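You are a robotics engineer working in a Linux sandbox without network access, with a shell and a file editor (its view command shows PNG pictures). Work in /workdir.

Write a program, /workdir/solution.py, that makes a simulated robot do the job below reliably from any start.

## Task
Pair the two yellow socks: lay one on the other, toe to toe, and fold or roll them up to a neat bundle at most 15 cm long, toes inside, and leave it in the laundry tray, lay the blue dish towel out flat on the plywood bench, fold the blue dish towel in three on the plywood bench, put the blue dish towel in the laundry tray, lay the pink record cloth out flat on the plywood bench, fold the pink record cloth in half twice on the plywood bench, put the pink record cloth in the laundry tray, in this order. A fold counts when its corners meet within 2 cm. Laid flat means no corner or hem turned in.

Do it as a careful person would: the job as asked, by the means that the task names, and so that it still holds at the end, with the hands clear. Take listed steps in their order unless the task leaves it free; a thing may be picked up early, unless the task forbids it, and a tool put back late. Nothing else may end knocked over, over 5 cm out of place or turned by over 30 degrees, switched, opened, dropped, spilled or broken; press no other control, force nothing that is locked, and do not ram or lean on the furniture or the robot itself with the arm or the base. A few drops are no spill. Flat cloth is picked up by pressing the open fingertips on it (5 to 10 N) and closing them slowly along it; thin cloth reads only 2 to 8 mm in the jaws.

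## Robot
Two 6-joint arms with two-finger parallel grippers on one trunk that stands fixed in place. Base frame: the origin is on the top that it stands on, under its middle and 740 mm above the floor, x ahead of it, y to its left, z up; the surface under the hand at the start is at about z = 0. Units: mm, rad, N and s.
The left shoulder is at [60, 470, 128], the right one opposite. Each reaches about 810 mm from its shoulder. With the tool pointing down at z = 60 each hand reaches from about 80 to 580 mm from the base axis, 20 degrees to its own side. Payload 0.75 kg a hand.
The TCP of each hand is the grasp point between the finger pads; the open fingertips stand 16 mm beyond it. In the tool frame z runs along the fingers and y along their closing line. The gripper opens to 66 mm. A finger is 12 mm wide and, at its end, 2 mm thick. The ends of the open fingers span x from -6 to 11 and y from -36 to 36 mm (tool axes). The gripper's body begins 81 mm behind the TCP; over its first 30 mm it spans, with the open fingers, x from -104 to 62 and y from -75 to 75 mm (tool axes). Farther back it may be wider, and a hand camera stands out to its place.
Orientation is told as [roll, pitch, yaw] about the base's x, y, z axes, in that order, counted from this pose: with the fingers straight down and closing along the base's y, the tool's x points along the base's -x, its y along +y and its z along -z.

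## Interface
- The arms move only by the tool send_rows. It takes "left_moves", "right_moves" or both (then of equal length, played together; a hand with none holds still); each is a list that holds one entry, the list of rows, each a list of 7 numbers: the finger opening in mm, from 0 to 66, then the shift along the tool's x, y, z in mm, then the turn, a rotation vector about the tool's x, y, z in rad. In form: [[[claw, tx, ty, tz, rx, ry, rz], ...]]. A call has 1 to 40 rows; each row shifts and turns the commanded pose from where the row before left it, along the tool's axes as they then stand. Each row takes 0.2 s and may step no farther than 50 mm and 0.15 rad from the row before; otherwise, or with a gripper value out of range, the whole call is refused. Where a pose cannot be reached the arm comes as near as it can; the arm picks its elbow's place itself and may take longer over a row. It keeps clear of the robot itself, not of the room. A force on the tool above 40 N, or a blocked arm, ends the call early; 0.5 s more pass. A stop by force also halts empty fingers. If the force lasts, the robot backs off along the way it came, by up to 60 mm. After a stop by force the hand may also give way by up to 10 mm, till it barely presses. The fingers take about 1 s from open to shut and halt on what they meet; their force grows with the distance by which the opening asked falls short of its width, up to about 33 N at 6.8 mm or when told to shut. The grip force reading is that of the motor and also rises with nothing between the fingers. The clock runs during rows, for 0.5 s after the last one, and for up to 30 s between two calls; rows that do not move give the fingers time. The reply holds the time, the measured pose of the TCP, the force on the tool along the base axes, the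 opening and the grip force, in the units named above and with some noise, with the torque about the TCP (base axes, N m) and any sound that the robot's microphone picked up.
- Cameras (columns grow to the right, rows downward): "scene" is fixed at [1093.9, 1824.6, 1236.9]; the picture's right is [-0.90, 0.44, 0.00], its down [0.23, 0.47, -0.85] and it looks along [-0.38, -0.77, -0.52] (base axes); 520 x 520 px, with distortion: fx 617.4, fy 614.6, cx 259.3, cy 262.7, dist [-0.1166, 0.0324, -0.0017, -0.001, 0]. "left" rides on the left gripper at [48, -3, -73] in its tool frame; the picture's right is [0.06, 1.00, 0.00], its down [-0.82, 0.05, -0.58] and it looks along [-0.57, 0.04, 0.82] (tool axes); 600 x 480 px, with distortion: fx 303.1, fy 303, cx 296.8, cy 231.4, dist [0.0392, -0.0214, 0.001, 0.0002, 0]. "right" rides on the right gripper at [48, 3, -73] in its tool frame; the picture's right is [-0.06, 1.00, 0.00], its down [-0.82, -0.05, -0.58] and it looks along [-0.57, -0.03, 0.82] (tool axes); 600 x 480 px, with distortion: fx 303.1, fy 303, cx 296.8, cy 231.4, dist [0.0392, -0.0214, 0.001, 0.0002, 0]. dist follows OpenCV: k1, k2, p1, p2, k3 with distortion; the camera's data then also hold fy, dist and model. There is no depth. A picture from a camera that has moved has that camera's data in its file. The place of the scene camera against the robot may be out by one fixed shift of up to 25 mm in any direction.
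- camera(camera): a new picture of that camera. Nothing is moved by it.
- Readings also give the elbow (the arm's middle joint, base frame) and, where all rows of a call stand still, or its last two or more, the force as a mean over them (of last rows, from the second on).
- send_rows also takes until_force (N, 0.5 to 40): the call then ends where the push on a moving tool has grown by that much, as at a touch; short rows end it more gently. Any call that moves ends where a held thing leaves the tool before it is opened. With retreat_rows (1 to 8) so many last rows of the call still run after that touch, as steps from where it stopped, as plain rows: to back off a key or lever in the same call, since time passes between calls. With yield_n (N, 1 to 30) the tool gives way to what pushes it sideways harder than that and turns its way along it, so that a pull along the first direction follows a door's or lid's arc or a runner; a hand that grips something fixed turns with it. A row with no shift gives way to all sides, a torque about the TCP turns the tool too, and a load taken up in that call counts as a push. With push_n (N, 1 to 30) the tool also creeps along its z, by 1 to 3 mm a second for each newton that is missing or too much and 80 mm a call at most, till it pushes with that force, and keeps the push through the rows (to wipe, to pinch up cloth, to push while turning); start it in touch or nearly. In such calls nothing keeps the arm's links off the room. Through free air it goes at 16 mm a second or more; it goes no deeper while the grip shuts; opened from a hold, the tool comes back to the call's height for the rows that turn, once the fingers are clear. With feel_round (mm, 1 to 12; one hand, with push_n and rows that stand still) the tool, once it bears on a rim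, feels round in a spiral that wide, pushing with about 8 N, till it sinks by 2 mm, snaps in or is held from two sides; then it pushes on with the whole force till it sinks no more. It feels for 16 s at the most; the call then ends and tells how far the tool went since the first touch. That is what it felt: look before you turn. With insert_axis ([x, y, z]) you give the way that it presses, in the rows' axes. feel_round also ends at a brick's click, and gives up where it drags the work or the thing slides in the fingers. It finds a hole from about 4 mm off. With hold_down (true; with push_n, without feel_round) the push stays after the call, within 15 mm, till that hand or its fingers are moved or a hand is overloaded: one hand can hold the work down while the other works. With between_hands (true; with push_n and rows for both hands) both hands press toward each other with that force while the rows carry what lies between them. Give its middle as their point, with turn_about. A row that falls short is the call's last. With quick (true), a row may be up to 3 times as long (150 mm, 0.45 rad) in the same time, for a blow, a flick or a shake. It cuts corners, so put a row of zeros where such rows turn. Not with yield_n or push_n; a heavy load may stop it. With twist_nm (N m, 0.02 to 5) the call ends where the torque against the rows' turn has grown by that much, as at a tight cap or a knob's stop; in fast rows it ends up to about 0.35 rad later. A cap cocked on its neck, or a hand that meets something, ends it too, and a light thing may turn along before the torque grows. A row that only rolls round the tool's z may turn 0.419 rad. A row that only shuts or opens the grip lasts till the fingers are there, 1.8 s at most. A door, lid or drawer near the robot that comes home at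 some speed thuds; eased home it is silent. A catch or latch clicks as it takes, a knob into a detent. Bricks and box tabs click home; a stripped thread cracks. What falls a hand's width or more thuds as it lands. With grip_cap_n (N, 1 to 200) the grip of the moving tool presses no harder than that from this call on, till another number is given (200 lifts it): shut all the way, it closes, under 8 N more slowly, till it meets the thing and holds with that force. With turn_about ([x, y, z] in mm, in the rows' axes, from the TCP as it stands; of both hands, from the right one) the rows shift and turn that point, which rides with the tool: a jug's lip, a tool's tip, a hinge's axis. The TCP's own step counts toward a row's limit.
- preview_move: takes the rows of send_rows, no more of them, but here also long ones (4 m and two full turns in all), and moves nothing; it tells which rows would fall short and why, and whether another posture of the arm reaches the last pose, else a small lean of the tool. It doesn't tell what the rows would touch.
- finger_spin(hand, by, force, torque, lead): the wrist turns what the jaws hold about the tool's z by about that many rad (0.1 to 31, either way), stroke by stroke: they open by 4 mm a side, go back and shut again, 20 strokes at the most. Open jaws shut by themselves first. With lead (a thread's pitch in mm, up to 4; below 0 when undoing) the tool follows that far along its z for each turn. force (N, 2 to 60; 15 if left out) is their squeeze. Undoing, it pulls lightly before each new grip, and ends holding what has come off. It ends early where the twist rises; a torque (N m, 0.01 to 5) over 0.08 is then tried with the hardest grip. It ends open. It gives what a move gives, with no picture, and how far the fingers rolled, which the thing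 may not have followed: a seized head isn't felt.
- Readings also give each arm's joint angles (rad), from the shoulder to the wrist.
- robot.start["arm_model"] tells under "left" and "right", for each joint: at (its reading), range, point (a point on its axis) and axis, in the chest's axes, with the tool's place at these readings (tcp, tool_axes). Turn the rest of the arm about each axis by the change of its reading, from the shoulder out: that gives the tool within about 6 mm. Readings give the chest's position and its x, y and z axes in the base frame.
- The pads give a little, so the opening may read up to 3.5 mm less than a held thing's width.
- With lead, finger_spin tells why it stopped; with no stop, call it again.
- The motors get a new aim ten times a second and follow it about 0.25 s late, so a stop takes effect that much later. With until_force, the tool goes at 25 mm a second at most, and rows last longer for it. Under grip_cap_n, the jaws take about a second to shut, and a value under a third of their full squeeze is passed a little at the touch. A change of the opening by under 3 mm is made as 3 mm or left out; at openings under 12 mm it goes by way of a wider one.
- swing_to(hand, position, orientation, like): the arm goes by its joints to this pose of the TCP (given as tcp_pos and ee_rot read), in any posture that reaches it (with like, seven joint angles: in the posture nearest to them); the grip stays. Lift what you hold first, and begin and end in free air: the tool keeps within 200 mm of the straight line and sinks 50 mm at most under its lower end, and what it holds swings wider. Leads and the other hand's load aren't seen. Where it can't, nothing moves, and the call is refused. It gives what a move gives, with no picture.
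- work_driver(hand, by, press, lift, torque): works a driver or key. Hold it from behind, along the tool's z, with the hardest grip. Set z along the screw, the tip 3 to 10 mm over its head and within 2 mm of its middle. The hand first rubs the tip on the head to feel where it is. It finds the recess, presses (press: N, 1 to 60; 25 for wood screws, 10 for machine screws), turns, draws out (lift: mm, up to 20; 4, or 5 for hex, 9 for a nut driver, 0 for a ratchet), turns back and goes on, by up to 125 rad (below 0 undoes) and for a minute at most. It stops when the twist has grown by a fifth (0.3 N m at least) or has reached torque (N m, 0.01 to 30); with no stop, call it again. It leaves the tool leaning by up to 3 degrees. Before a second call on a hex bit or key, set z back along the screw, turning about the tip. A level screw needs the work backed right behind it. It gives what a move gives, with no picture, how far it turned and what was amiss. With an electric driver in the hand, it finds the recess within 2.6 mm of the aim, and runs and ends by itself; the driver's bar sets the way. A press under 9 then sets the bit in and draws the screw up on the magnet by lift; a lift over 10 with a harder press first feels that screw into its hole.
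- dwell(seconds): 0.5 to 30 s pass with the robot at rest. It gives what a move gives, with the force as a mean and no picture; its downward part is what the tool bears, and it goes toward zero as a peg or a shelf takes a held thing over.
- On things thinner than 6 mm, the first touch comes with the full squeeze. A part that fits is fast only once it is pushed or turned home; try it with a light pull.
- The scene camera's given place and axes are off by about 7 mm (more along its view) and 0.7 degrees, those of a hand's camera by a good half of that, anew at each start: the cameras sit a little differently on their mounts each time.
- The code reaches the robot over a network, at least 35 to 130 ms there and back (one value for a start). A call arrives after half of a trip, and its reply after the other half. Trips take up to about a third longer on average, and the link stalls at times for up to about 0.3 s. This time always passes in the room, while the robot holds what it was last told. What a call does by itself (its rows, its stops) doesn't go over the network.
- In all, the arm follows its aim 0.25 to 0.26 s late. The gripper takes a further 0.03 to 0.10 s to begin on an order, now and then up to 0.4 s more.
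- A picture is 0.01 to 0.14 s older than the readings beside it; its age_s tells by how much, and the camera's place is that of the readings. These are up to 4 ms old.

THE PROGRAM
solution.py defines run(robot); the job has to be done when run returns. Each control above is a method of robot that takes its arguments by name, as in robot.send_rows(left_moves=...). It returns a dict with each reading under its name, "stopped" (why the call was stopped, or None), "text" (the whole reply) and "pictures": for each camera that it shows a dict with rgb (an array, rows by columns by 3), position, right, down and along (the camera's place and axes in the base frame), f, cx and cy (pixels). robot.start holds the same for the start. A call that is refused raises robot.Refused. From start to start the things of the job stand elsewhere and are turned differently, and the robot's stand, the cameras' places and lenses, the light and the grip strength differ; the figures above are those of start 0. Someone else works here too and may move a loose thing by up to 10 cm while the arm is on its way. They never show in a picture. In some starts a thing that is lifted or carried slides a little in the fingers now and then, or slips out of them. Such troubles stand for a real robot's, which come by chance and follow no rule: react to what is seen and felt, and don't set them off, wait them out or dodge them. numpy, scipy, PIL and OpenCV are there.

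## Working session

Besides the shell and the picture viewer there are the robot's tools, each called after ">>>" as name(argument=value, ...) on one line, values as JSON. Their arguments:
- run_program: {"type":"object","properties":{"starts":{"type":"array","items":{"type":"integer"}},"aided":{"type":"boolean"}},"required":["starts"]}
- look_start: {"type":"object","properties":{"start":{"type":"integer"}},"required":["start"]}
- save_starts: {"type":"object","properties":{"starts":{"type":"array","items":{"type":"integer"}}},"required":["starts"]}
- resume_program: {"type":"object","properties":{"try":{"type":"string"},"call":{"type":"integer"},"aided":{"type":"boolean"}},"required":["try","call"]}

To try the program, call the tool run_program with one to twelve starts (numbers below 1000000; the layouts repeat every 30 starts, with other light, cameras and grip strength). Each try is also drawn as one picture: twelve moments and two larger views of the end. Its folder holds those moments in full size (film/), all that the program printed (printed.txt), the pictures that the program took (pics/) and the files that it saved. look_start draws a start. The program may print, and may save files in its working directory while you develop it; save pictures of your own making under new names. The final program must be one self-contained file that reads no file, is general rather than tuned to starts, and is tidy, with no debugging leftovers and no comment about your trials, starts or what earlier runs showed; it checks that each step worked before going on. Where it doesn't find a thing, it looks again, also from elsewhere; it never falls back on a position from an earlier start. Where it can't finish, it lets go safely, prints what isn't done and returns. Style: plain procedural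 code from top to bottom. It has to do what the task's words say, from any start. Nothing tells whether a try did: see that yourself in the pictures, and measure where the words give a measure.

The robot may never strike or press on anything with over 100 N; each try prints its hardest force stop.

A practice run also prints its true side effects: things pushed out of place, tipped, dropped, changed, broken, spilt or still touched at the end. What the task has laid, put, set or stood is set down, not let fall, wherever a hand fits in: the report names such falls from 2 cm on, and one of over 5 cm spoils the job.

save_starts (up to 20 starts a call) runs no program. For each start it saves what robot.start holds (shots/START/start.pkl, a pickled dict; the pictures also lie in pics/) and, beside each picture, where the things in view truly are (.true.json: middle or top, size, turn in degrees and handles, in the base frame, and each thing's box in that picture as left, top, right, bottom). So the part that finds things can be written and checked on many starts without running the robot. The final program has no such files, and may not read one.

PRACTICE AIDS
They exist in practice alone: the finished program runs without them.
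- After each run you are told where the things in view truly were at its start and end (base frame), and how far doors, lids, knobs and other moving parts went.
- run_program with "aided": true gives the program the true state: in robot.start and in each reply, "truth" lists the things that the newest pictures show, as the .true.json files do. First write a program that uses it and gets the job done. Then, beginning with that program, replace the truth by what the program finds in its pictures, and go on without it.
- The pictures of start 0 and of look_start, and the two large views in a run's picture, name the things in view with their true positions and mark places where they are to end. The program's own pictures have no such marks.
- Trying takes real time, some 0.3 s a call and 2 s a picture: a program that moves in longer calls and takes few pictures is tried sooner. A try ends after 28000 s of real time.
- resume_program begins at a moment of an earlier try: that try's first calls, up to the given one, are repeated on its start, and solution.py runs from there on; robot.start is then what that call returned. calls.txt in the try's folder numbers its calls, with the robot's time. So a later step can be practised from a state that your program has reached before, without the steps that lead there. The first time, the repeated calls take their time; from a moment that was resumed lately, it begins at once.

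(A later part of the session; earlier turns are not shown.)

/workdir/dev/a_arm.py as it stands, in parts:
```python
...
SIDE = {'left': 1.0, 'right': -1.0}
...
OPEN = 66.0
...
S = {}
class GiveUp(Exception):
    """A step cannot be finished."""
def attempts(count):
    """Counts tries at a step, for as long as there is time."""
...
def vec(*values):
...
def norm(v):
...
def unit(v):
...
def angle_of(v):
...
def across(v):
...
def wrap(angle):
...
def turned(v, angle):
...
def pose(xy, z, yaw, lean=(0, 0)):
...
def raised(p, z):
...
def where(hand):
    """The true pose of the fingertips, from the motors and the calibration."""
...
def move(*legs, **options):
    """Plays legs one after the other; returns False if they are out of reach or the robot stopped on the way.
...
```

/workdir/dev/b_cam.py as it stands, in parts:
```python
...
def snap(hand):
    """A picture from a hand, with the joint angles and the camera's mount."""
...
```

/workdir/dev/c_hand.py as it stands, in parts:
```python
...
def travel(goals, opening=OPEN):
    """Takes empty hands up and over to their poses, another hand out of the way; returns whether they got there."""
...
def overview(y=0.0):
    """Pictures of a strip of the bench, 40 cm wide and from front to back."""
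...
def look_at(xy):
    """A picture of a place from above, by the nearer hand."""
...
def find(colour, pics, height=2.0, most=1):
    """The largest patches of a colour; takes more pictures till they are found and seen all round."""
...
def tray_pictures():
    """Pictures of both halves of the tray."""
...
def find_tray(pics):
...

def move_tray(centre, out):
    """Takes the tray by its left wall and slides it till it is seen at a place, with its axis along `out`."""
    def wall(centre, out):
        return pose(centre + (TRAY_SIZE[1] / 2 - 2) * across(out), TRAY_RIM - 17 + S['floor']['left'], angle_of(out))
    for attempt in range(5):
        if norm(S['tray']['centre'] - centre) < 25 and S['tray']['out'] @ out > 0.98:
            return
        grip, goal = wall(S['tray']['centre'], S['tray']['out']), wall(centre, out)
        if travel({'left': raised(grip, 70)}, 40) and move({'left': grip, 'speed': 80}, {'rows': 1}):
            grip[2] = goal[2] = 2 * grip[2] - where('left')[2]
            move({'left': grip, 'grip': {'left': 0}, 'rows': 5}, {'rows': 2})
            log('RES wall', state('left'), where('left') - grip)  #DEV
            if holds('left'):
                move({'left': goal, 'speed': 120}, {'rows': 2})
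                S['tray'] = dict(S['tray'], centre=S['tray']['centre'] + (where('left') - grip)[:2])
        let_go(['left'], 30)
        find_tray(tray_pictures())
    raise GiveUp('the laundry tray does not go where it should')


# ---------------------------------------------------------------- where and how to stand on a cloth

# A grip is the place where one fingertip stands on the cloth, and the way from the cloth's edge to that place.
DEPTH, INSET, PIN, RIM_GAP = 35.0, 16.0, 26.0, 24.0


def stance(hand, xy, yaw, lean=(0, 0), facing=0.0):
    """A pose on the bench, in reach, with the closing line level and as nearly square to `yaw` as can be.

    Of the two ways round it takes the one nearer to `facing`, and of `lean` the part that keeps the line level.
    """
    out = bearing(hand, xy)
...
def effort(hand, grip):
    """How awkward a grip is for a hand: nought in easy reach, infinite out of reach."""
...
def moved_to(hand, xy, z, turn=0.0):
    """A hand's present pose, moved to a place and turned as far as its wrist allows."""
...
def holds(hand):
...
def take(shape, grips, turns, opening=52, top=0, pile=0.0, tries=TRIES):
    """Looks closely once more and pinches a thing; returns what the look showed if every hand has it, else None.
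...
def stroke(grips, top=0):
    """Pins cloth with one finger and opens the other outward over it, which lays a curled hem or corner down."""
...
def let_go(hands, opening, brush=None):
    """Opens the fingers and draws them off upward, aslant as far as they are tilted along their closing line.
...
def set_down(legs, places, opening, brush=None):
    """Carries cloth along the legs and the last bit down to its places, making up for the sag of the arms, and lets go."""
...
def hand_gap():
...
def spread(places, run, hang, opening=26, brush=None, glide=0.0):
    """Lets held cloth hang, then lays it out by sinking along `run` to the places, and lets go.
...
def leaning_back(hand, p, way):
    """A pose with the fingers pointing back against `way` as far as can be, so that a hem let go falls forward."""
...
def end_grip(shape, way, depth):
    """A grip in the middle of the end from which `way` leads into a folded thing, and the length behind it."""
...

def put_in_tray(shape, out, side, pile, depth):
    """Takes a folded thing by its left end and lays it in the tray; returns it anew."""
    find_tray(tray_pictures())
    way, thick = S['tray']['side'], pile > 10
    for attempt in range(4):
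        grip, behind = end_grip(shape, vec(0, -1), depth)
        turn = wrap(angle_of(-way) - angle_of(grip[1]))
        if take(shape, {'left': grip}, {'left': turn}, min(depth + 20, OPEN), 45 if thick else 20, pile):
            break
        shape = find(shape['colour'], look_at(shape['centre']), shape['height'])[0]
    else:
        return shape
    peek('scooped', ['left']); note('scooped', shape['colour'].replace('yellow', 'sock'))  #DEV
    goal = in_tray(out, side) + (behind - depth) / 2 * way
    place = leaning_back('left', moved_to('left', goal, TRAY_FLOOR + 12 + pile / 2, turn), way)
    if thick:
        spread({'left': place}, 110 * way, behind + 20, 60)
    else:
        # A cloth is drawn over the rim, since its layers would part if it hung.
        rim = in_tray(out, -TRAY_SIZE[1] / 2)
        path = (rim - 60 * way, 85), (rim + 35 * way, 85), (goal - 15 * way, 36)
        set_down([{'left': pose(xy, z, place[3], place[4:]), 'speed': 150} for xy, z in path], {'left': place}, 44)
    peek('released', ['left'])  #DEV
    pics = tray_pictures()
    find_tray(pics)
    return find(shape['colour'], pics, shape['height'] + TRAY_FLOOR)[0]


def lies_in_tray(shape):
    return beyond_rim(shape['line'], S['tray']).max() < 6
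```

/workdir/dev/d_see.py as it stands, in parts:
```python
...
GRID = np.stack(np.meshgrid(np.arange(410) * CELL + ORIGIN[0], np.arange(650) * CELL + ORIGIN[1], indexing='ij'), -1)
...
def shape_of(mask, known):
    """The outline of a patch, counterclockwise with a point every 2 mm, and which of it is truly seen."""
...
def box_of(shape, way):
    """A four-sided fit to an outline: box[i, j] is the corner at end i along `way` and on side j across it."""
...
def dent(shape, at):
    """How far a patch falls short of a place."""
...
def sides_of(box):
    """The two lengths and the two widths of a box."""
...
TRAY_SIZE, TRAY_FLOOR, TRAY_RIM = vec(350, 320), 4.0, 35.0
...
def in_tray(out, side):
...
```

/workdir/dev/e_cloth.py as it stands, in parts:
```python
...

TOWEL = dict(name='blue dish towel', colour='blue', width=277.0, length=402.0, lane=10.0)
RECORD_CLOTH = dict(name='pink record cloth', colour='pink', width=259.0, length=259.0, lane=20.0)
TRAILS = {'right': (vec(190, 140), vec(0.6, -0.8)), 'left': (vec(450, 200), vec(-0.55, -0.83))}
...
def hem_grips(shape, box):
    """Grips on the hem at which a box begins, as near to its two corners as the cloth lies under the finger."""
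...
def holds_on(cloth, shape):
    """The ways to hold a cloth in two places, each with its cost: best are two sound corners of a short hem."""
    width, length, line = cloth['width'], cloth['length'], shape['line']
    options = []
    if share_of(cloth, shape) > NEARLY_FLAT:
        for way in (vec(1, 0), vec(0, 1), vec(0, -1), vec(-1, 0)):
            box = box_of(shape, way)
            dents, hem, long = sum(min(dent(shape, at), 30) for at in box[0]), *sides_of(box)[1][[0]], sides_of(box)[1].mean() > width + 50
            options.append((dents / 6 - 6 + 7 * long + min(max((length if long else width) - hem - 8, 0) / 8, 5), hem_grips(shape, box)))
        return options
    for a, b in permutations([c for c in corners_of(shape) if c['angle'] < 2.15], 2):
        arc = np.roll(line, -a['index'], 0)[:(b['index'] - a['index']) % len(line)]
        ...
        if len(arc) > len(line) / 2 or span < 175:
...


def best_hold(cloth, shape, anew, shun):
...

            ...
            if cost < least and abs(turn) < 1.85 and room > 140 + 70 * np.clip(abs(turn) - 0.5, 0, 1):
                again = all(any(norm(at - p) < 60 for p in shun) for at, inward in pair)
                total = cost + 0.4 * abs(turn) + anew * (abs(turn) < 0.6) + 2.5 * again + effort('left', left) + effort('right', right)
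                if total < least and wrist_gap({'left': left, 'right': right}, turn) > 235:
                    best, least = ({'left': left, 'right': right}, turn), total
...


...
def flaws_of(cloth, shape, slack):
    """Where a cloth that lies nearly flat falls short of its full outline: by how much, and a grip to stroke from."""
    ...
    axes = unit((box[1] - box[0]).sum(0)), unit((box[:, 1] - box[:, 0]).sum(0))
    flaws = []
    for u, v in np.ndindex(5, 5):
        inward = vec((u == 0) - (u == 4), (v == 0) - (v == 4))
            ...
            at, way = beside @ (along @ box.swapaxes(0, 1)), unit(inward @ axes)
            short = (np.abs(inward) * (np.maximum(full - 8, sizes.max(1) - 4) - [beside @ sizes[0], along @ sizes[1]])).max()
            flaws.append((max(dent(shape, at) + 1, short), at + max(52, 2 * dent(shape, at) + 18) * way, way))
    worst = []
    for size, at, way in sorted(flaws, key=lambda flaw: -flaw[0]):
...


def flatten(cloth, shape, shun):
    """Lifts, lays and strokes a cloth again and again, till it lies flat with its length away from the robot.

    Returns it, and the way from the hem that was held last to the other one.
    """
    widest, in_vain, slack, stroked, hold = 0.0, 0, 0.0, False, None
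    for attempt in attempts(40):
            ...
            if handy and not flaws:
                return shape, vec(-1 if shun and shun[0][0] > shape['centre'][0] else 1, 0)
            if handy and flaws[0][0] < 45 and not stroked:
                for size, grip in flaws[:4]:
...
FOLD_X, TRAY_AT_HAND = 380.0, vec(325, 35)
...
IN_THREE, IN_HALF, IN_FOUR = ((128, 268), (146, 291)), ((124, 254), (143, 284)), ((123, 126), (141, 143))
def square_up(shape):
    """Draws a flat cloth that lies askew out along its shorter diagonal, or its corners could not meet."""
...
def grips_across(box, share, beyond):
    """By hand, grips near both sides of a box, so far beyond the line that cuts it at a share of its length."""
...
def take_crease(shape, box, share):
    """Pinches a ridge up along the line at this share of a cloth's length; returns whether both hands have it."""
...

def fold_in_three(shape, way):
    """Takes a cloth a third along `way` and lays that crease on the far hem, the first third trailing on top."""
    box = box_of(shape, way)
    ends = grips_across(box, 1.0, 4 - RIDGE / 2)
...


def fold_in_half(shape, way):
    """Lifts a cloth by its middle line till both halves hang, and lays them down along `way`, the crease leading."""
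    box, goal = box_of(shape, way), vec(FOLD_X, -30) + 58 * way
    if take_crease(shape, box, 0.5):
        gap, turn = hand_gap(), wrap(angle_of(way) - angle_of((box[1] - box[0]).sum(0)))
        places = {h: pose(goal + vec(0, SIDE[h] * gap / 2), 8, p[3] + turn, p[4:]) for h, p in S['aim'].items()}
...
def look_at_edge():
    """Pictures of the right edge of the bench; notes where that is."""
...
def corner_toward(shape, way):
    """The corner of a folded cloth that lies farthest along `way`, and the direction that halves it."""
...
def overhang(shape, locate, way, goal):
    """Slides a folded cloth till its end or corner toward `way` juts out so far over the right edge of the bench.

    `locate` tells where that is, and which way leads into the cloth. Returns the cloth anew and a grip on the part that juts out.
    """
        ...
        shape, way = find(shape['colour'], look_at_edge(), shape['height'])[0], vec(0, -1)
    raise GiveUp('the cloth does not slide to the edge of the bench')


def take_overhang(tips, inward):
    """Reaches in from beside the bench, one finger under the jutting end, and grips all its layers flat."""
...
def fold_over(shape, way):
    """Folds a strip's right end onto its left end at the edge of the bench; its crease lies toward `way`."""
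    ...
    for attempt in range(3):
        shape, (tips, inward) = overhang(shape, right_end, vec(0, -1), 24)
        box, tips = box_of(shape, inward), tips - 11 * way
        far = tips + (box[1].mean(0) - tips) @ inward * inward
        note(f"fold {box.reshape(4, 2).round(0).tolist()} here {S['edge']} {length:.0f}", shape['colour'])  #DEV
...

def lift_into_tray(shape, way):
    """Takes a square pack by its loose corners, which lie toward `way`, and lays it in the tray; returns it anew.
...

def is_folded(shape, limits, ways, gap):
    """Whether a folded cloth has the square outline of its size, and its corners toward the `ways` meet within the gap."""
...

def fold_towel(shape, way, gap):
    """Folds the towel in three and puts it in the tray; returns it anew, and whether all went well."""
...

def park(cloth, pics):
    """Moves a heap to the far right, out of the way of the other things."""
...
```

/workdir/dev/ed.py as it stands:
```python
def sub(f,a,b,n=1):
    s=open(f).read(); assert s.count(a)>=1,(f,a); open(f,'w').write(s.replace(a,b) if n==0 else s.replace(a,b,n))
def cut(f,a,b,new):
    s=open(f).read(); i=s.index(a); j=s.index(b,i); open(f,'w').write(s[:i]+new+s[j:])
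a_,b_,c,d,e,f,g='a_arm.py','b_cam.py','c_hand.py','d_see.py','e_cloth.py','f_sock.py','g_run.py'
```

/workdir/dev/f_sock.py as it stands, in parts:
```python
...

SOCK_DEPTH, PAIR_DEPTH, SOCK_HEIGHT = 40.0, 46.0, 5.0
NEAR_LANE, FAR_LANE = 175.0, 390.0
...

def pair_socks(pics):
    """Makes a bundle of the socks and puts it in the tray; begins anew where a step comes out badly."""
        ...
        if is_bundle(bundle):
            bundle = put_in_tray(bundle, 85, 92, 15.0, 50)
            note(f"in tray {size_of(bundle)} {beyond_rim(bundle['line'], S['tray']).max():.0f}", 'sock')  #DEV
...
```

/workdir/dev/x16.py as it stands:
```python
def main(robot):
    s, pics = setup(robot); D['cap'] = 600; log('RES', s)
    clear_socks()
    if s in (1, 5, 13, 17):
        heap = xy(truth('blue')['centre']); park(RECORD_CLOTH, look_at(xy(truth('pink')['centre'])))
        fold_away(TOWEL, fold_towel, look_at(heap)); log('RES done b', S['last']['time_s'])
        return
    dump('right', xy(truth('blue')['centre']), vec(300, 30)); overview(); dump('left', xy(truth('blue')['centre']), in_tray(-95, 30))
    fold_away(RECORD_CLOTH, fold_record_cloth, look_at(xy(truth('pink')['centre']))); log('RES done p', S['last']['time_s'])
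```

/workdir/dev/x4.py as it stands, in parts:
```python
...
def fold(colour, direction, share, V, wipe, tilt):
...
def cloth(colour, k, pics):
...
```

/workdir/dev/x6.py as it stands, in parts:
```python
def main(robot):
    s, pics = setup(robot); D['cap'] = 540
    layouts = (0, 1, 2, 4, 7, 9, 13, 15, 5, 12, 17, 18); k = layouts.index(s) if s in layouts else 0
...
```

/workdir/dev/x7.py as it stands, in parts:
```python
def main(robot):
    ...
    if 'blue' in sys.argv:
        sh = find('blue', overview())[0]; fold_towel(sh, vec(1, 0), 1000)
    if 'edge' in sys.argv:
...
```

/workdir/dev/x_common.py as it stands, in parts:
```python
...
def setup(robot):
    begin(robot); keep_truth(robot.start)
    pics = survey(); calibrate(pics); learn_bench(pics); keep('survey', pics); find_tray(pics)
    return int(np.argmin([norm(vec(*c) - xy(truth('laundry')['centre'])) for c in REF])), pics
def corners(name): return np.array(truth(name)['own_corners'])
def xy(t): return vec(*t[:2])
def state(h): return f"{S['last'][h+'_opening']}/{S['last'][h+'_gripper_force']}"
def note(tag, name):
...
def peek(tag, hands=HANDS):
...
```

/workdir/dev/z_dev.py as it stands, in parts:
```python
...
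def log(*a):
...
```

```bash
cd /workdir/dev; mkdir -p old12; cp ?_*.py old12/; python3 - <<'EOF'
from ed import *
# tray by way of the far left
cut(c,'def move_tray','        let_go([\'left\'], 30)','''def move_tray(centre, out):
    """Takes the tray by its left wall and slides it, by way of the far left, till it is seen at a place with its axis along `out`."""
    def wall(centre, out):
        return pose(centre + (TRAY_SIZE[1] / 2 - 2) * across(out), TRAY_RIM - 17 + S['floor']['left'], angle_of(out))
    for attempt in range(5):
        if norm(S['tray']['centre'] - centre) < 25 and S['tray']['out'] @ out > 0.98:
            return
        grip = wall(S['tray']['centre'], S['tray']['out'])
        if travel({'left': raised(grip, 70)}, 40) and move({'left': grip, 'speed': 80}, {'rows': 1}):
            grip[2] += grip[2] - where('left')[2]
            move({'left': grip, 'grip': {'left': 0}, 'rows': 5}, {'rows': 2})
            log('RES wall', state('left'), where('left') - grip)  #DEV
            if holds('left'):
                path = np.maximum(S['tray']['centre'], centre), centre
                move(*[{'left': raised(wall(xy, out), grip[2]), 'speed': 130} for xy in path], {'rows': 2})
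                S['tray'] = dict(S['tray'], centre=S['tray']['centre'] + (where('left') - grip)[:2])
''')
# only the socks are hung into the tray
cut(c,'def put_in_tray','def lies_in_tray','')
sub(f,'def pair_socks','''def put_in_tray(bundle):
    """Takes the bundle by its left end and lays it in the far left corner of the tray; returns it anew."""
    find_tray(tray_pictures())
    way = S['tray']['side']
    for attempt in range(4):
        grip, behind = end_grip(bundle, vec(0, -1), BUNDLE_DEPTH)
        turn = wrap(angle_of(-way) - angle_of(grip[1]))
        if take(bundle, {'left': grip}, {'left': turn}, OPEN, 45, 15.0):
            goal = in_tray(92, 92) + (behind - BUNDLE_DEPTH) / 2 * way
            spread({'left': leaning_back('left', moved_to('left', goal, TRAY_FLOOR + 19.5, turn), way)}, 110 * way, behind + 20, 60)
            pics = tray_pictures()
            find_tray(pics)
            return find('yellow', pics, bundle['height'] + TRAY_FLOOR)[0]
        bundle = find('yellow', look_at(bundle['centre']), bundle['height'])[0]
    return bundle


def pair_socks''')
sub(f,'put_in_tray(bundle, 85, 92, 15.0, 50)','put_in_tray(bundle)')
sub(f,'SOCK_DEPTH, PAIR_DEPTH, SOCK_HEIGHT = 40.0, 46.0, 5.0','SOCK_DEPTH, PAIR_DEPTH, BUNDLE_DEPTH, SOCK_HEIGHT = 40.0, 46.0, 50.0, 5.0')

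sub(e,'''TOWEL = dict(name='blue dish towel', colour='blue', width=277.0, length=402.0, lane=10.0)
RECORD_CLOTH = dict(name='pink record cloth', colour='pink', width=259.0, length=259.0, lane=20.0)''',
'''# A cloth is laid out along its lane. One that is short enough lands flatter when it is laid toward the robot: `away` is the cost of not doing so.
TOWEL = dict(name='blue dish towel', colour='blue', width=274.0, length=403.0, lane=10.0, away=0.0)
RECORD_CLOTH = dict(name='pink record cloth', colour='pink', width=259.0, length=259.0, lane=20.0, away=1.5)''')
sub(e,'''            dents, hem, long = sum(min(dent(shape, at), 30) for at in box[0]), *sides_of(box)[1][[0]], sides_of(box)[1].mean() > width + 50
            options.append((dents / 6 - 6 + 7 * long + min(max((length if long else width) - hem - 8, 0) / 8, 5), hem_grips(shape, box)))
''','''            hems = sides_of(box)[1]
            long = hems.mean() > width + 50
            cost = sum(min(dent(shape, at), 30) for at in box[0]) / 6 + np.clip((length if long else width) - hems[0] - 8, 0, 40) / 8
            options.append((cost - 6 + 7 * long + 2 * cloth['away'] * (way[0] >= 0), hem_grips(shape, box)))
''')
sub(e,'''                again = all(any(norm(at - p) < 60 for p in shun) for at, inward in pair)
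                total = cost + 0.4 * abs(turn) + anew * (abs(turn) < 0.6) + 2.5 * again + effort('left', left) + effort('right', right)
''','''                again = all(any(norm(at - 30 * inward - p) < 60 for p in shun) for at, inward in pair)
                total = cost + 0.4 * abs(turn) + anew * (abs(turn) < 0.6) + 2.5 * again + effort('left', left) + effort('right', right)
                total += cloth['away'] * (turned(left[1] + right[1], turn)[0] > -0.5)
''')
sub(e,'''    flaws = []
    for u, v in np.ndindex(5, 5):''','''    lack = full * max((sizes.mean(1) / full).max() - 0.01, 1) - sizes.mean(1) + 2
    flaws = []
    for u, v in np.ndindex(5, 5):''')
sub(e,'''            short = (np.abs(inward) * (np.maximum(full - 8, sizes.max(1) - 4) - [beside @ sizes[0], along @ sizes[1]])).max()
            flaws.append((max(dent(shape, at) + 1, short), at + max(52, 2 * dent(shape, at) + 18) * way, way))
''','''            short = np.maximum(full - 8, sizes.max(1) - 4) - [beside @ sizes[0], along @ sizes[1]]
            size = max(dent(shape, at) + 1, *np.abs(inward) * np.maximum(short, lack))
            flaws.append((size, at + max(52, 2 * dent(shape, at) + 18) * way, way))
''')
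# ridge a little short of the middle
sub(e,'''    box, goal = box_of(shape, way), vec(FOLD_X, -30) + 58 * way
    if take_crease(shape, box, 0.5):''','''    box, goal = box_of(shape, way), vec(FOLD_X, -30) + 58 * way
    # The ridge rises a little toward the finger that stands still, so it is aimed short of the middle.
    if take_crease(shape, box, 0.477):''')
sub(e,'def fold_in_three(shape, way):\n    """Takes a cloth a third along `way` and lays that crease on the far hem, the first third trailing on top."""\n    box = box_of(shape, way)',
      'def fold_in_three(shape):\n    """Takes a cloth a third from its far hem and lays that crease on the near hem, the far third trailing on top."""\n    box = box_of(shape, vec(-1, 0))')
cut(e,'def lift_into_tray','def is_folded','''def tow_into_tray(shape):
    """Takes the folded towel by its far side and draws it into the tray, which is brought next to it.

    On that side the fingers get all three layers, and the loose lower hem trails, so that it cannot be tucked under.
    """
    def stage(beyond, z):
        return {h: pose(in_tray(beyond - TRAY_SIZE[0] / 2, SIDE[h] * gap / 2), z, p[3], p[4:]) for h, p in S['aim'].items()}
    way = vec(1, 0)
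    move_tray(vec(shape['line'][:, 0].max() + 52 + TRAY_SIZE[0] / 2, shape['centre'][1]), way)
    for attempt in range(3):
        grips = grips_across(box_of(shape, -way), 0.0, 38)
        if take(shape, grips, dict.fromkeys(grips, 0.0), 56, 20, 3.5):
            gap = hand_gap() + 3
            peek('scooped'); note('scooped', 'blue')  #DEV
            places = stage(128, TRAY_FLOOR + 11)
            if set_down([{**stage(*point), 'speed': 150} for point in ((-35, 95), (25, 95), (65, 64), (112, 34))], places, 34, way):
                peek('released'); note('landed', 'blue')  #DEV
                stroke({h: (p[:2] - PIN * way, -way) for h, p in places.items()})
                snap('left'); note('landed stroked', 'blue')  #DEV
            return
        shape = find(shape['colour'], overview(shape['centre'][1]), 6.0)[0]


def lift_into_tray(shape, way):
    """Takes a square pack by its loose corners, which lie toward `way`, and lays it in the tray.

    Only the right hand gets a finger under the pack, at the edge of the bench, so the tray is brought within its reach.
    """
    move_tray(TRAY_AT_HAND, vec(1, 0))
    for way in (way, vec(0, -1), vec(0, -1)):
        shape, grip = overhang(find(shape['colour'], look_at_edge(), 7.0)[0], corner_toward, way, 33)
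        if take_overhang(*grip):
            diagonal = unit(S['tray']['out'] + S['tray']['side'])
            place = pose(in_tray(40, -114), TRAY_FLOOR + 14, angle_of(diagonal) - np.pi / 2, 0.7 * diagonal)
            peek('lifted', ['right']); note('scooped', 'pink')  #DEV
            spread({'right': place}, -180 * diagonal, 165, 24)
            snap('right'); note('landed', 'pink')  #DEV
            return


def put_tray_back(shape):
    """Slides the tray back to its place, and returns a cloth as it lies then."""
    move_tray(S['home']['centre'], S['home']['out'])
    return find(shape['colour'], tray_pictures(), 10.0)[0]


''')
cut(e,'def fold_towel','def park','''def fold_towel(shape, gap):
    """Folds the towel in three and puts it in the tray; returns it anew, and whether all went well."""
    corners = [vec(x, y) for x in (-1, 1) for y in (1, -1)]
    shape = fold_in_three(shape)
    if not is_folded(shape, IN_THREE, corners, gap + 3):
        return shape, False
    find_tray(tray_pictures())
    tow_into_tray(shape)
    shape = put_tray_back(shape)
    return shape, lies_in_tray(shape) and is_folded(shape, IN_THREE, corners, gap + 3)


def fold_record_cloth(shape, gap):
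    """Folds the record cloth in half twice and puts it in the tray; returns it anew, and whether all went well."""
    way, left = S['lead'], vec(0, 1)
    shape = fold_in_half(shape, way)
    if not is_folded(shape, IN_HALF, (left - way, -left - way), gap):
        return shape, False
    shape = fold_over(shape, way)
    if not is_folded(shape, IN_FOUR, [left - way], gap):
        return shape, False
    find_tray(tray_pictures())
    lift_into_tray(shape, left - way)
    shape = put_tray_back(shape)
    return shape, lies_in_tray(shape) and is_folded(shape, IN_FOUR, [vec(-1, -1)], gap + 1)


def fold_away(cloth, fold, pics):
    """Lays a cloth out flat, folds it and puts it in the tray; begins anew where a step comes out badly."""
    shape, shun = find(cloth['colour'], pics, 8.0)[0], []
    for attempt in attempts(12):
        shape, done = fold(square_up(flatten(cloth, shape, shun)), 20 + attempt / 2)
        if done:
            return
        shun = [corner_toward(shape, S['lead'] + vec(0, y))[0] for y in (1, -1)]
    raise GiveUp('the %s does not stay folded' % cloth['name'])


''')
sub(e,'''
    Returns it, and the way from the hem that was held last to the other one.
''','''
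    Returns it, and notes as the lead the way from the hem that was held last to the other one.
''')
sub(e,'''                return shape, vec(-1 if shun and shun[0][0] > shape['centre'][0] else 1, 0)
''','''                S['lead'] = vec(-1 if shun and shun[0][0] > shape['centre'][0] else 1, 0)
                return shape
''')
sub(g,'''        find_tray(pics)
''','''        find_tray(pics)
        S['home'] = S['tray']
''')
sub('x_common.py',"find_tray(pics)\n    return int","find_tray(pics); S['home'] = S['tray']\n    return int")
EOF
grep -n "end_grip\|lies_in_tray" ?_*.py | cut -c1-120; cat z_dev.py; cat dry.py
```

```text
c_hand.py:509:def end_grip(shape, way, depth):
c_hand.py:518:def lies_in_tray(shape):
e_cloth.py:412:    return shape, lies_in_tray(shape) and is_folded(shape, IN_THREE, corners, gap + 3)
e_cloth.py:427:    return shape, lies_in_tray(shape) and is_folded(shape, IN_FOUR, [vec(-1, -1)], gap + 1)
f_sock.py:210:        grip, behind = end_grip(pair, -leg, PAIR_DEPTH)
f_sock.py:231:        grip, behind = end_grip(bundle, vec(0, -1), BUNDLE_DEPTH)
f_sock.py:251:            if is_bundle(bundle) and lies_in_tray(bundle):

import time, pickle
np.set_printoptions(precision=2, suppress=True, linewidth=200)
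D = dict(n=0, t=time.time(), f=open('log.txt', 'w'), pics=[], truth={})
def log(*a):
    print(*a, file=D['f'], flush=True)
KNOWN=('time_s','left_','right_','chest','left joints','right joints')
def trace_move(hands, sent, n):
    r = S['last']; D['n'] += 1
    log(f"[{D['n']}] rows={n} t={r['time_s']} real={time.time()-D['t']:.0f} {r['stopped'] or ''}", *[l for l in r['text'].split('\n') if not l.startswith(KNOWN)],
        *[f"| {h[0]} {where(h)[:3].round(0)} {where(h)[3:]} lag{(read_pose(h)[0]-sent[h][0]).round(0)} Fz={r[h+'_contact_force'][2]} op={r[h+'_opening']}/{r[h+'_gripper_force']}" for h in hands])
    keep_truth(r)
    if r['time_s'] > D.get('cap', 1e9): raise SystemError('time cap')
def keep_truth(r):
    for t in r.get('truth') or []:
        D['truth'].setdefault(t['name'], [])
    seen = {}
    for t in r.get('truth') or []: seen.setdefault(t['name'], []).append(t)
    D['truth'].update(seen)
def trace_snap(hand, r):
    D['n'] += 1; keep_truth(r); log(f"[{D['n']}] cam {hand}")
def truth(name, k=0):
    return [v for n, v in D['truth'].items() if name in n][0][k]
def tlog(name):
    for n, v in D['truth'].items():
        if name in n:
            for t in v: log('    TRUE', n, 'c', t['centre'], 'own', t['own_corners'], 'open', t['lies_open'], 'top', t['top_z'])
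def keep(tag, pics):
    D['pics'].append(1)
    with open(f"v{len(D['pics']):03d}_{tag}.pkl", 'wb') as f:
        pickle.dump(dict(pics=[dict({k: v for k, v in p.items() if isinstance(k, str)}, rgb=cv2.imencode('.png', p['rgb'])[1]) for p in pics], truth=dict(D['truth']), n=D['n'], n0=D.get('n0', 0),
                     S={k: v for k, v in S.items() if k not in ('robot', 'last', 'free')}), f)
"""dry run against a kinematic stand-in with a still, painted bench, to catch crashes"""
import sys,pickle,json,os,numpy as np,runpy,cv2
from scipy.spatial.transform import Rotation as Rot
s=sys.argv[1]; st=pickle.load(open(f'/workdir/shots/{s}/start.pkl','rb'))
st['truth']=json.load(open(f'/workdir/shots/{s}/pics/000_scene.true.json'))['things']
os.makedirs('/tmp/dry',exist_ok=True); os.chdir('/tmp/dry')
g=runpy.run_path('/workdir/solution.py'); G=g['run'].__globals__
R0=np.diag([-1.,1,-1])
bench=np.zeros((900,1400,3),np.uint8); bench[:]=(190,160,115); bench[:,:150]=(90,90,95)
def paint(pts,c): cv2.fillPoly(bench,[np.int32([(y+700,x) for x,y in pts])],c)
paint([(280,280),(630,280),(630,600),(280,600)],(225,225,225))
for a in sys.argv[2:]:
    if a=='blue': paint([(160,-130),(560,-130),(560,145),(160,145)],(60,100,160)); paint([(250,-200),(330,-200),(330,-380),(250,-380)],(175,95,115))
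    if a=='pink': paint([(190,-65),(440,-65),(440,185),(190,185)],(175,95,115))
    if a=='half': paint([(212,-95),(342,-95),(342,165),(212,165)],(175,95,115))
    if a=='edge': paint([(335,-590),(465,-590),(465,-330),(335,-330)],(175,95,115))
    if a=='heap': paint([(520,-180),(620,-240),(600,-400),(550,-447),(500,-330)],(60,100,160)); paint([(250,-200),(330,-170),(350,-380),(250,-380)],(175,95,115))
    if a=='sock':
        paint([(250,-200),(330,-200),(330,-380),(250,-380)],(175,95,115))
        cv2.polylines(bench,[np.int32([(y+700,x) for x,y in [(420,-165),(330,-51),(400,120)]])],False,(200,160,50),75)
        cv2.polylines(bench,[np.int32([(y+700,x) for x,y in [(170,-30),(180,230)]])],False,(200,160,50),65)
def frames(r,h): return np.array(r[h+'_tcp_pos'],float),Rot.from_euler('xyz',r[h+'_ee_rot']).as_matrix()@R0
class Robot:
    Refused=RuntimeError
    def __init__(s): s.start=st; s.r=dict(st,text='')
    def send_rows(s,**k):
        r=dict(s.r)
        for h in ('left','right'):
            for row in k.get(h+'_moves',[[]])[0]:
                m=3 if k.get('quick') else 1
                assert np.linalg.norm(row[1:4])<=50*m and np.linalg.norm(row[4:])<=0.15*m and 0<=row[0]<=66,row
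                p,R=frames(r,h); p=p+R@row[1:4]; R=R@Rot.from_rotvec(row[4:]).as_matrix()
                r[h+'_tcp_pos']=p; r[h+'_ee_rot']=Rot.from_matrix(R@R0).as_euler('xyz'); q=G['inverse'](h,p,R); q[[0,3,5]]*=-G['SIDE'][h]
                r[h+'_joint angles']=np.insert(q,2,0); r[h+'_opening']=max(row[0],2); r[h+'_contact_force']=[0,0,10]; r[h+'_gripper_force']=20*(row[0]==0)
        r['time_s']=round(r['time_s']+0.55+0.2*len(k.get('left_moves',k.get('right_moves'))[0]),1); s.r=r; return r
    def swing_to(s,**k): return s.r
    def camera(s,camera):
        if camera=='scene': return st
        c=dict(st['pictures'][camera]); p0,R_0=frames(st,camera); p,R=frames(s.r,camera); M=R@R_0.T
        c['position']=p+M@(np.array(c['position'])-p0)
        for k in ('right','down','along'): c[k]=M@c[k]
        u,v=np.meshgrid(np.arange(600.),np.arange(480.)); d=((u-c['cx'])/c['f'])[...,None]*c['right']+((v-c['cy'])/c['f'])[...,None]*c['down']+c['along']
        P=c['position']+d*(c['position'][2]/np.maximum(-d[...,2:],1e-3)); c['dist']=[0]*5
        c['rgb']=cv2.remap(bench,np.float32(P[...,1]+700),np.float32(P[...,0]),1)
        return dict(pictures={camera:c},truth=st['truth'])
def cal(p):
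    f=np.full((480,600),255,np.uint8)
    for o in G['FINGER_OUTLINES']: cv2.fillPoly(f,[np.array(o)],0)
    G['S']['free']=dict(left=f,right=f)
G['calibrate']=cal; G['keep']=lambda*a:0
def lw(p): G['S']['wood']={h:np.log(np.array([192,117])/162) for h in ('left','right')}
G['learn_bench']=lambda p:(lw(p),G['S'].update(bench=np.ones((410,650),bool)))
g['run'](Robot())
```

```bash
cd /workdir/dev; python3 - <<'EOF'
from ed import *
sub(c,"        return pose(centre + (TRAY_SIZE[1] / 2 - 2) * across(out), TRAY_RIM","        return pose(centre + 14 * out + (TRAY_SIZE[1] / 2 - 2) * across(out), TRAY_RIM")
sub(c,'''    raise GiveUp('the laundry tray does not go where it should')
''','''    raise GiveUp('the laundry tray does not go where it should')


def fetch_tray(centre):
    """Slides the tray to a place, and notes where it belongs."""
    find_tray(tray_pictures())
    if 'home' not in S or norm(S['tray']['centre'] - S['home']['centre']) > 35:
        S['home'] = S['tray']
    move_tray(centre, vec(1, 0))


def put_tray_back():
    move_tray(S['home']['centre'], S['home']['out'])
''')
cut(e,'def put_tray_back','def is_folded','')
sub(e,"    move_tray(vec(shape['line'][:, 0].max() + 52 + TRAY_SIZE[0] / 2, shape['centre'][1]), way)","    fetch_tray(vec(shape['line'][:, 0].max() + 52 + TRAY_SIZE[0] / 2, shape['centre'][1]))")
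sub(e,"    move_tray(TRAY_AT_HAND, vec(1, 0))","    fetch_tray(TRAY_AT_HAND)")
sub(e,"    find_tray(tray_pictures())\n    tow_into_tray(shape)\n    shape = put_tray_back(shape)\n","    tow_into_tray(shape)\n    put_tray_back()\n    shape = find(shape['colour'], tray_pictures(), 10.0)[0]\n")
sub(e,"    find_tray(tray_pictures())\n    lift_into_tray(shape, left - way)\n    shape = put_tray_back(shape)\n","    lift_into_tray(shape, left - way)\n    put_tray_back()\n    shape = find(shape['colour'], tray_pictures(), 11.0)[0]\n")
sub(g,"        S['home'] = S['tray']\n","")
sub('x_common.py',"find_tray(pics); S['home'] = S['tray']\n    return int","find_tray(pics)\n    return int")
sub(e,"    raise GiveUp('the cloth does not slide to the edge of the bench')\n","    return shape, None\n")
sub(e,"Returns the cloth anew and a grip on the part that juts out.","Returns the cloth anew, and a grip on the part that juts out or None.")
sub(e,'''        shape, (tips, inward) = overhang(shape, right_end, vec(0, -1), 24)
        box, tips = box_of(shape, inward), tips - 11 * way
''','''        shape, grip = overhang(shape, right_end, vec(0, -1), 24)
        if not grip:
            break
        tips, inward = grip[0] - 11 * way, grip[1]
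        box = box_of(shape, inward)
''')
sub(e,"        if take_overhang(*grip):","        if grip and take_overhang(*grip):")
sub('x7.py',"fold_towel(sh, vec(1, 0), 1000)","sh = dict(sh); fold_in_three(sh); globals()['move_tray'] = lambda c, o: S.update(tray=dict(centre=vec(560, 10), out=vec(1, 0), side=vec(0, 1))); m = sh['mask'] & (GRID[..., 0] < 310); sh.update(shape_of(m, sh['known'])); globals()['drift'] = lambda *a: vec(0, 0); tow_into_tray(sh); print(flaws_of(TOWEL, find('blue', overview())[0], 0))")
sub('x16.py',"if s in (1, 5, 13, 17):","if s in (1, 3, 5, 13, 17, 25):")
sub('x16.py',"D['cap'] = 600","D['cap'] = 540")
EOF
python3 build.py x7; python3 dry.py 0 blue; grep -E "RES|Error|File" /tmp/dry/log.txt | cut -c1-170 | tail -22; tail -12 /tmp/dry/log.txt | cut -c1-250; python3 dry.py 0 pink; grep -E "crash|Error" /tmp/dry/log.txt;  python3 dry.py 0 edge; grep -E "crash|Error" /tmp/dry/log.txt
```

```text
[]
RES tray (array([454., 432.]), np.float64(0.0)) 0.54 [488.0, 440.0, 18.0] 85.0
RES 0
RES pinch 44.0 11 0.0 {'left': 'err=[-2.  2.] z=-26 F=10 -> 2/20 lean=[-0.   -0.18] roll=0.000', 'right': 'err=[-2. -2.] z=-26 F=10 -> 2/20 lean=[0.   0.18] roll=0.000'}
RES fold [[558.0, 143.0], [558.0, -130.0], [162.0, 147.0], [162.0, -130.0]] here {'left': array([0., 2.]), 'right': array([ 2., -2.])} view 0 t 26.3 [[550, -447, 1], [510
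RES down {'left': array([  0.,   0., -10.]), 'right': array([ -0.,   0., -10.])}
RES laid view 0 t 31.0 [[550, -447, 1], [510, -336, 1], [518, -180, 1], [544, -315, 45]] open 0.21 top 71.0 size None
RES tray (array([438., 450.]), np.float64(0.0)) 0.48 [488.0, 440.0, 18.0] 85.0
RES pinch 56 7 3.5 {'left': 'err=[-2.  2.] z=-14 F=10 -> 2/20 lean=[-0.   -0.18] roll=0.000', 'right': 'err=[-2. -3.] z=-14 F=10 -> 2/20 lean=[0.   0.18] roll=0.000'}
RES scooped view 0 t 51.5 [[550, -447, 1], [510, -336, 1], [518, -180, 1], [544, -315, 45]] open 0.21 top 71.0 size None
RES down {'left': array([  0.,  -0., -10.]), 'right': array([  0.,   0., -10.])}
RES landed view 0 t 56.6 [[550, -447, 1], [510, -336, 1], [518, -180, 1], [544, -315, 45]] open 0.21 top 71.0 size None
RES landed stroked view 0 t 62.4 [[550, -447, 1], [510, -336, 1], [518, -180, 1], [544, -315, 45]] open 0.21 top 71.0 size None
RES flat? [[396.0, 396.0], [277.0, 273.0]] 9.0 []
RES end wall 23:18:46
[74] rows=1 t=58.5 real=5   | l [487. 129.  12.] [-1.57  0.03 -0.18] lag[-0. -0.  0.] Fz=10 op=4.0/0 | r [ 487. -109.   12.] [1.57 0.03 0.18] lag[0. 0. 0.] Fz=10 op=4.0/0
[75] rows=3 t=59.6 real=5   | l [485. 131. -12.] [-1.57  0.03 -0.18] lag[-0. -0.  0.] Fz=10 op=4.0/0 | r [ 485. -111.  -12.] [1.57 0.03 0.18] lag[0. 0. 0.] Fz=10 op=4.0/0
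[76] rows=11 t=62.4 real=5   | l [516. 131.  60.] [-1.57  0.03 -0.18] lag[-0. -0.  0.] Fz=10 op=66.0/0 | r [ 516. -111.   60.] [1.57 0.03 0.18] lag[0. 0. 0.] Fz=10 op=66.0/0
[77] cam left
RES landed stroked view 0 t 62.4 [[550, -447, 1], [510, -336, 1], [518, -180, 1], [544, -315, 45]] open 0.21 top 71.0 size None
[78] rows=6 t=64.1 real=5   | l [370. 215. 340.] [-1.57  0.08 -0.17] lag[-0. -0.  0.] Fz=10 op=66.0/0 | r [ 370. -215.  340.] [1.57 0.08 0.17] lag[ 0. -0. -0.] Fz=10 op=66.0/0
[79] cam left
[80] cam right
[81] rows=5 t=65.6 real=5   | l [270. 440. 260.] [-0.3  0.  -0. ] lag[-0. -0. -0.] Fz=10 op=66.0/0 | r [ 477. -112.  295.] [0.71 0.3  0.26] lag[ 0. -0.  0.] Fz=10 op=66.0/0
[82] cam right
RES flat? [[396.0, 396.0], [277.0, 273.0]] 9.0 []
RES end wall 23:18:46
```

```bash
cd /workdir/dev; python3 build.py x16
```

```text
(no output)
```

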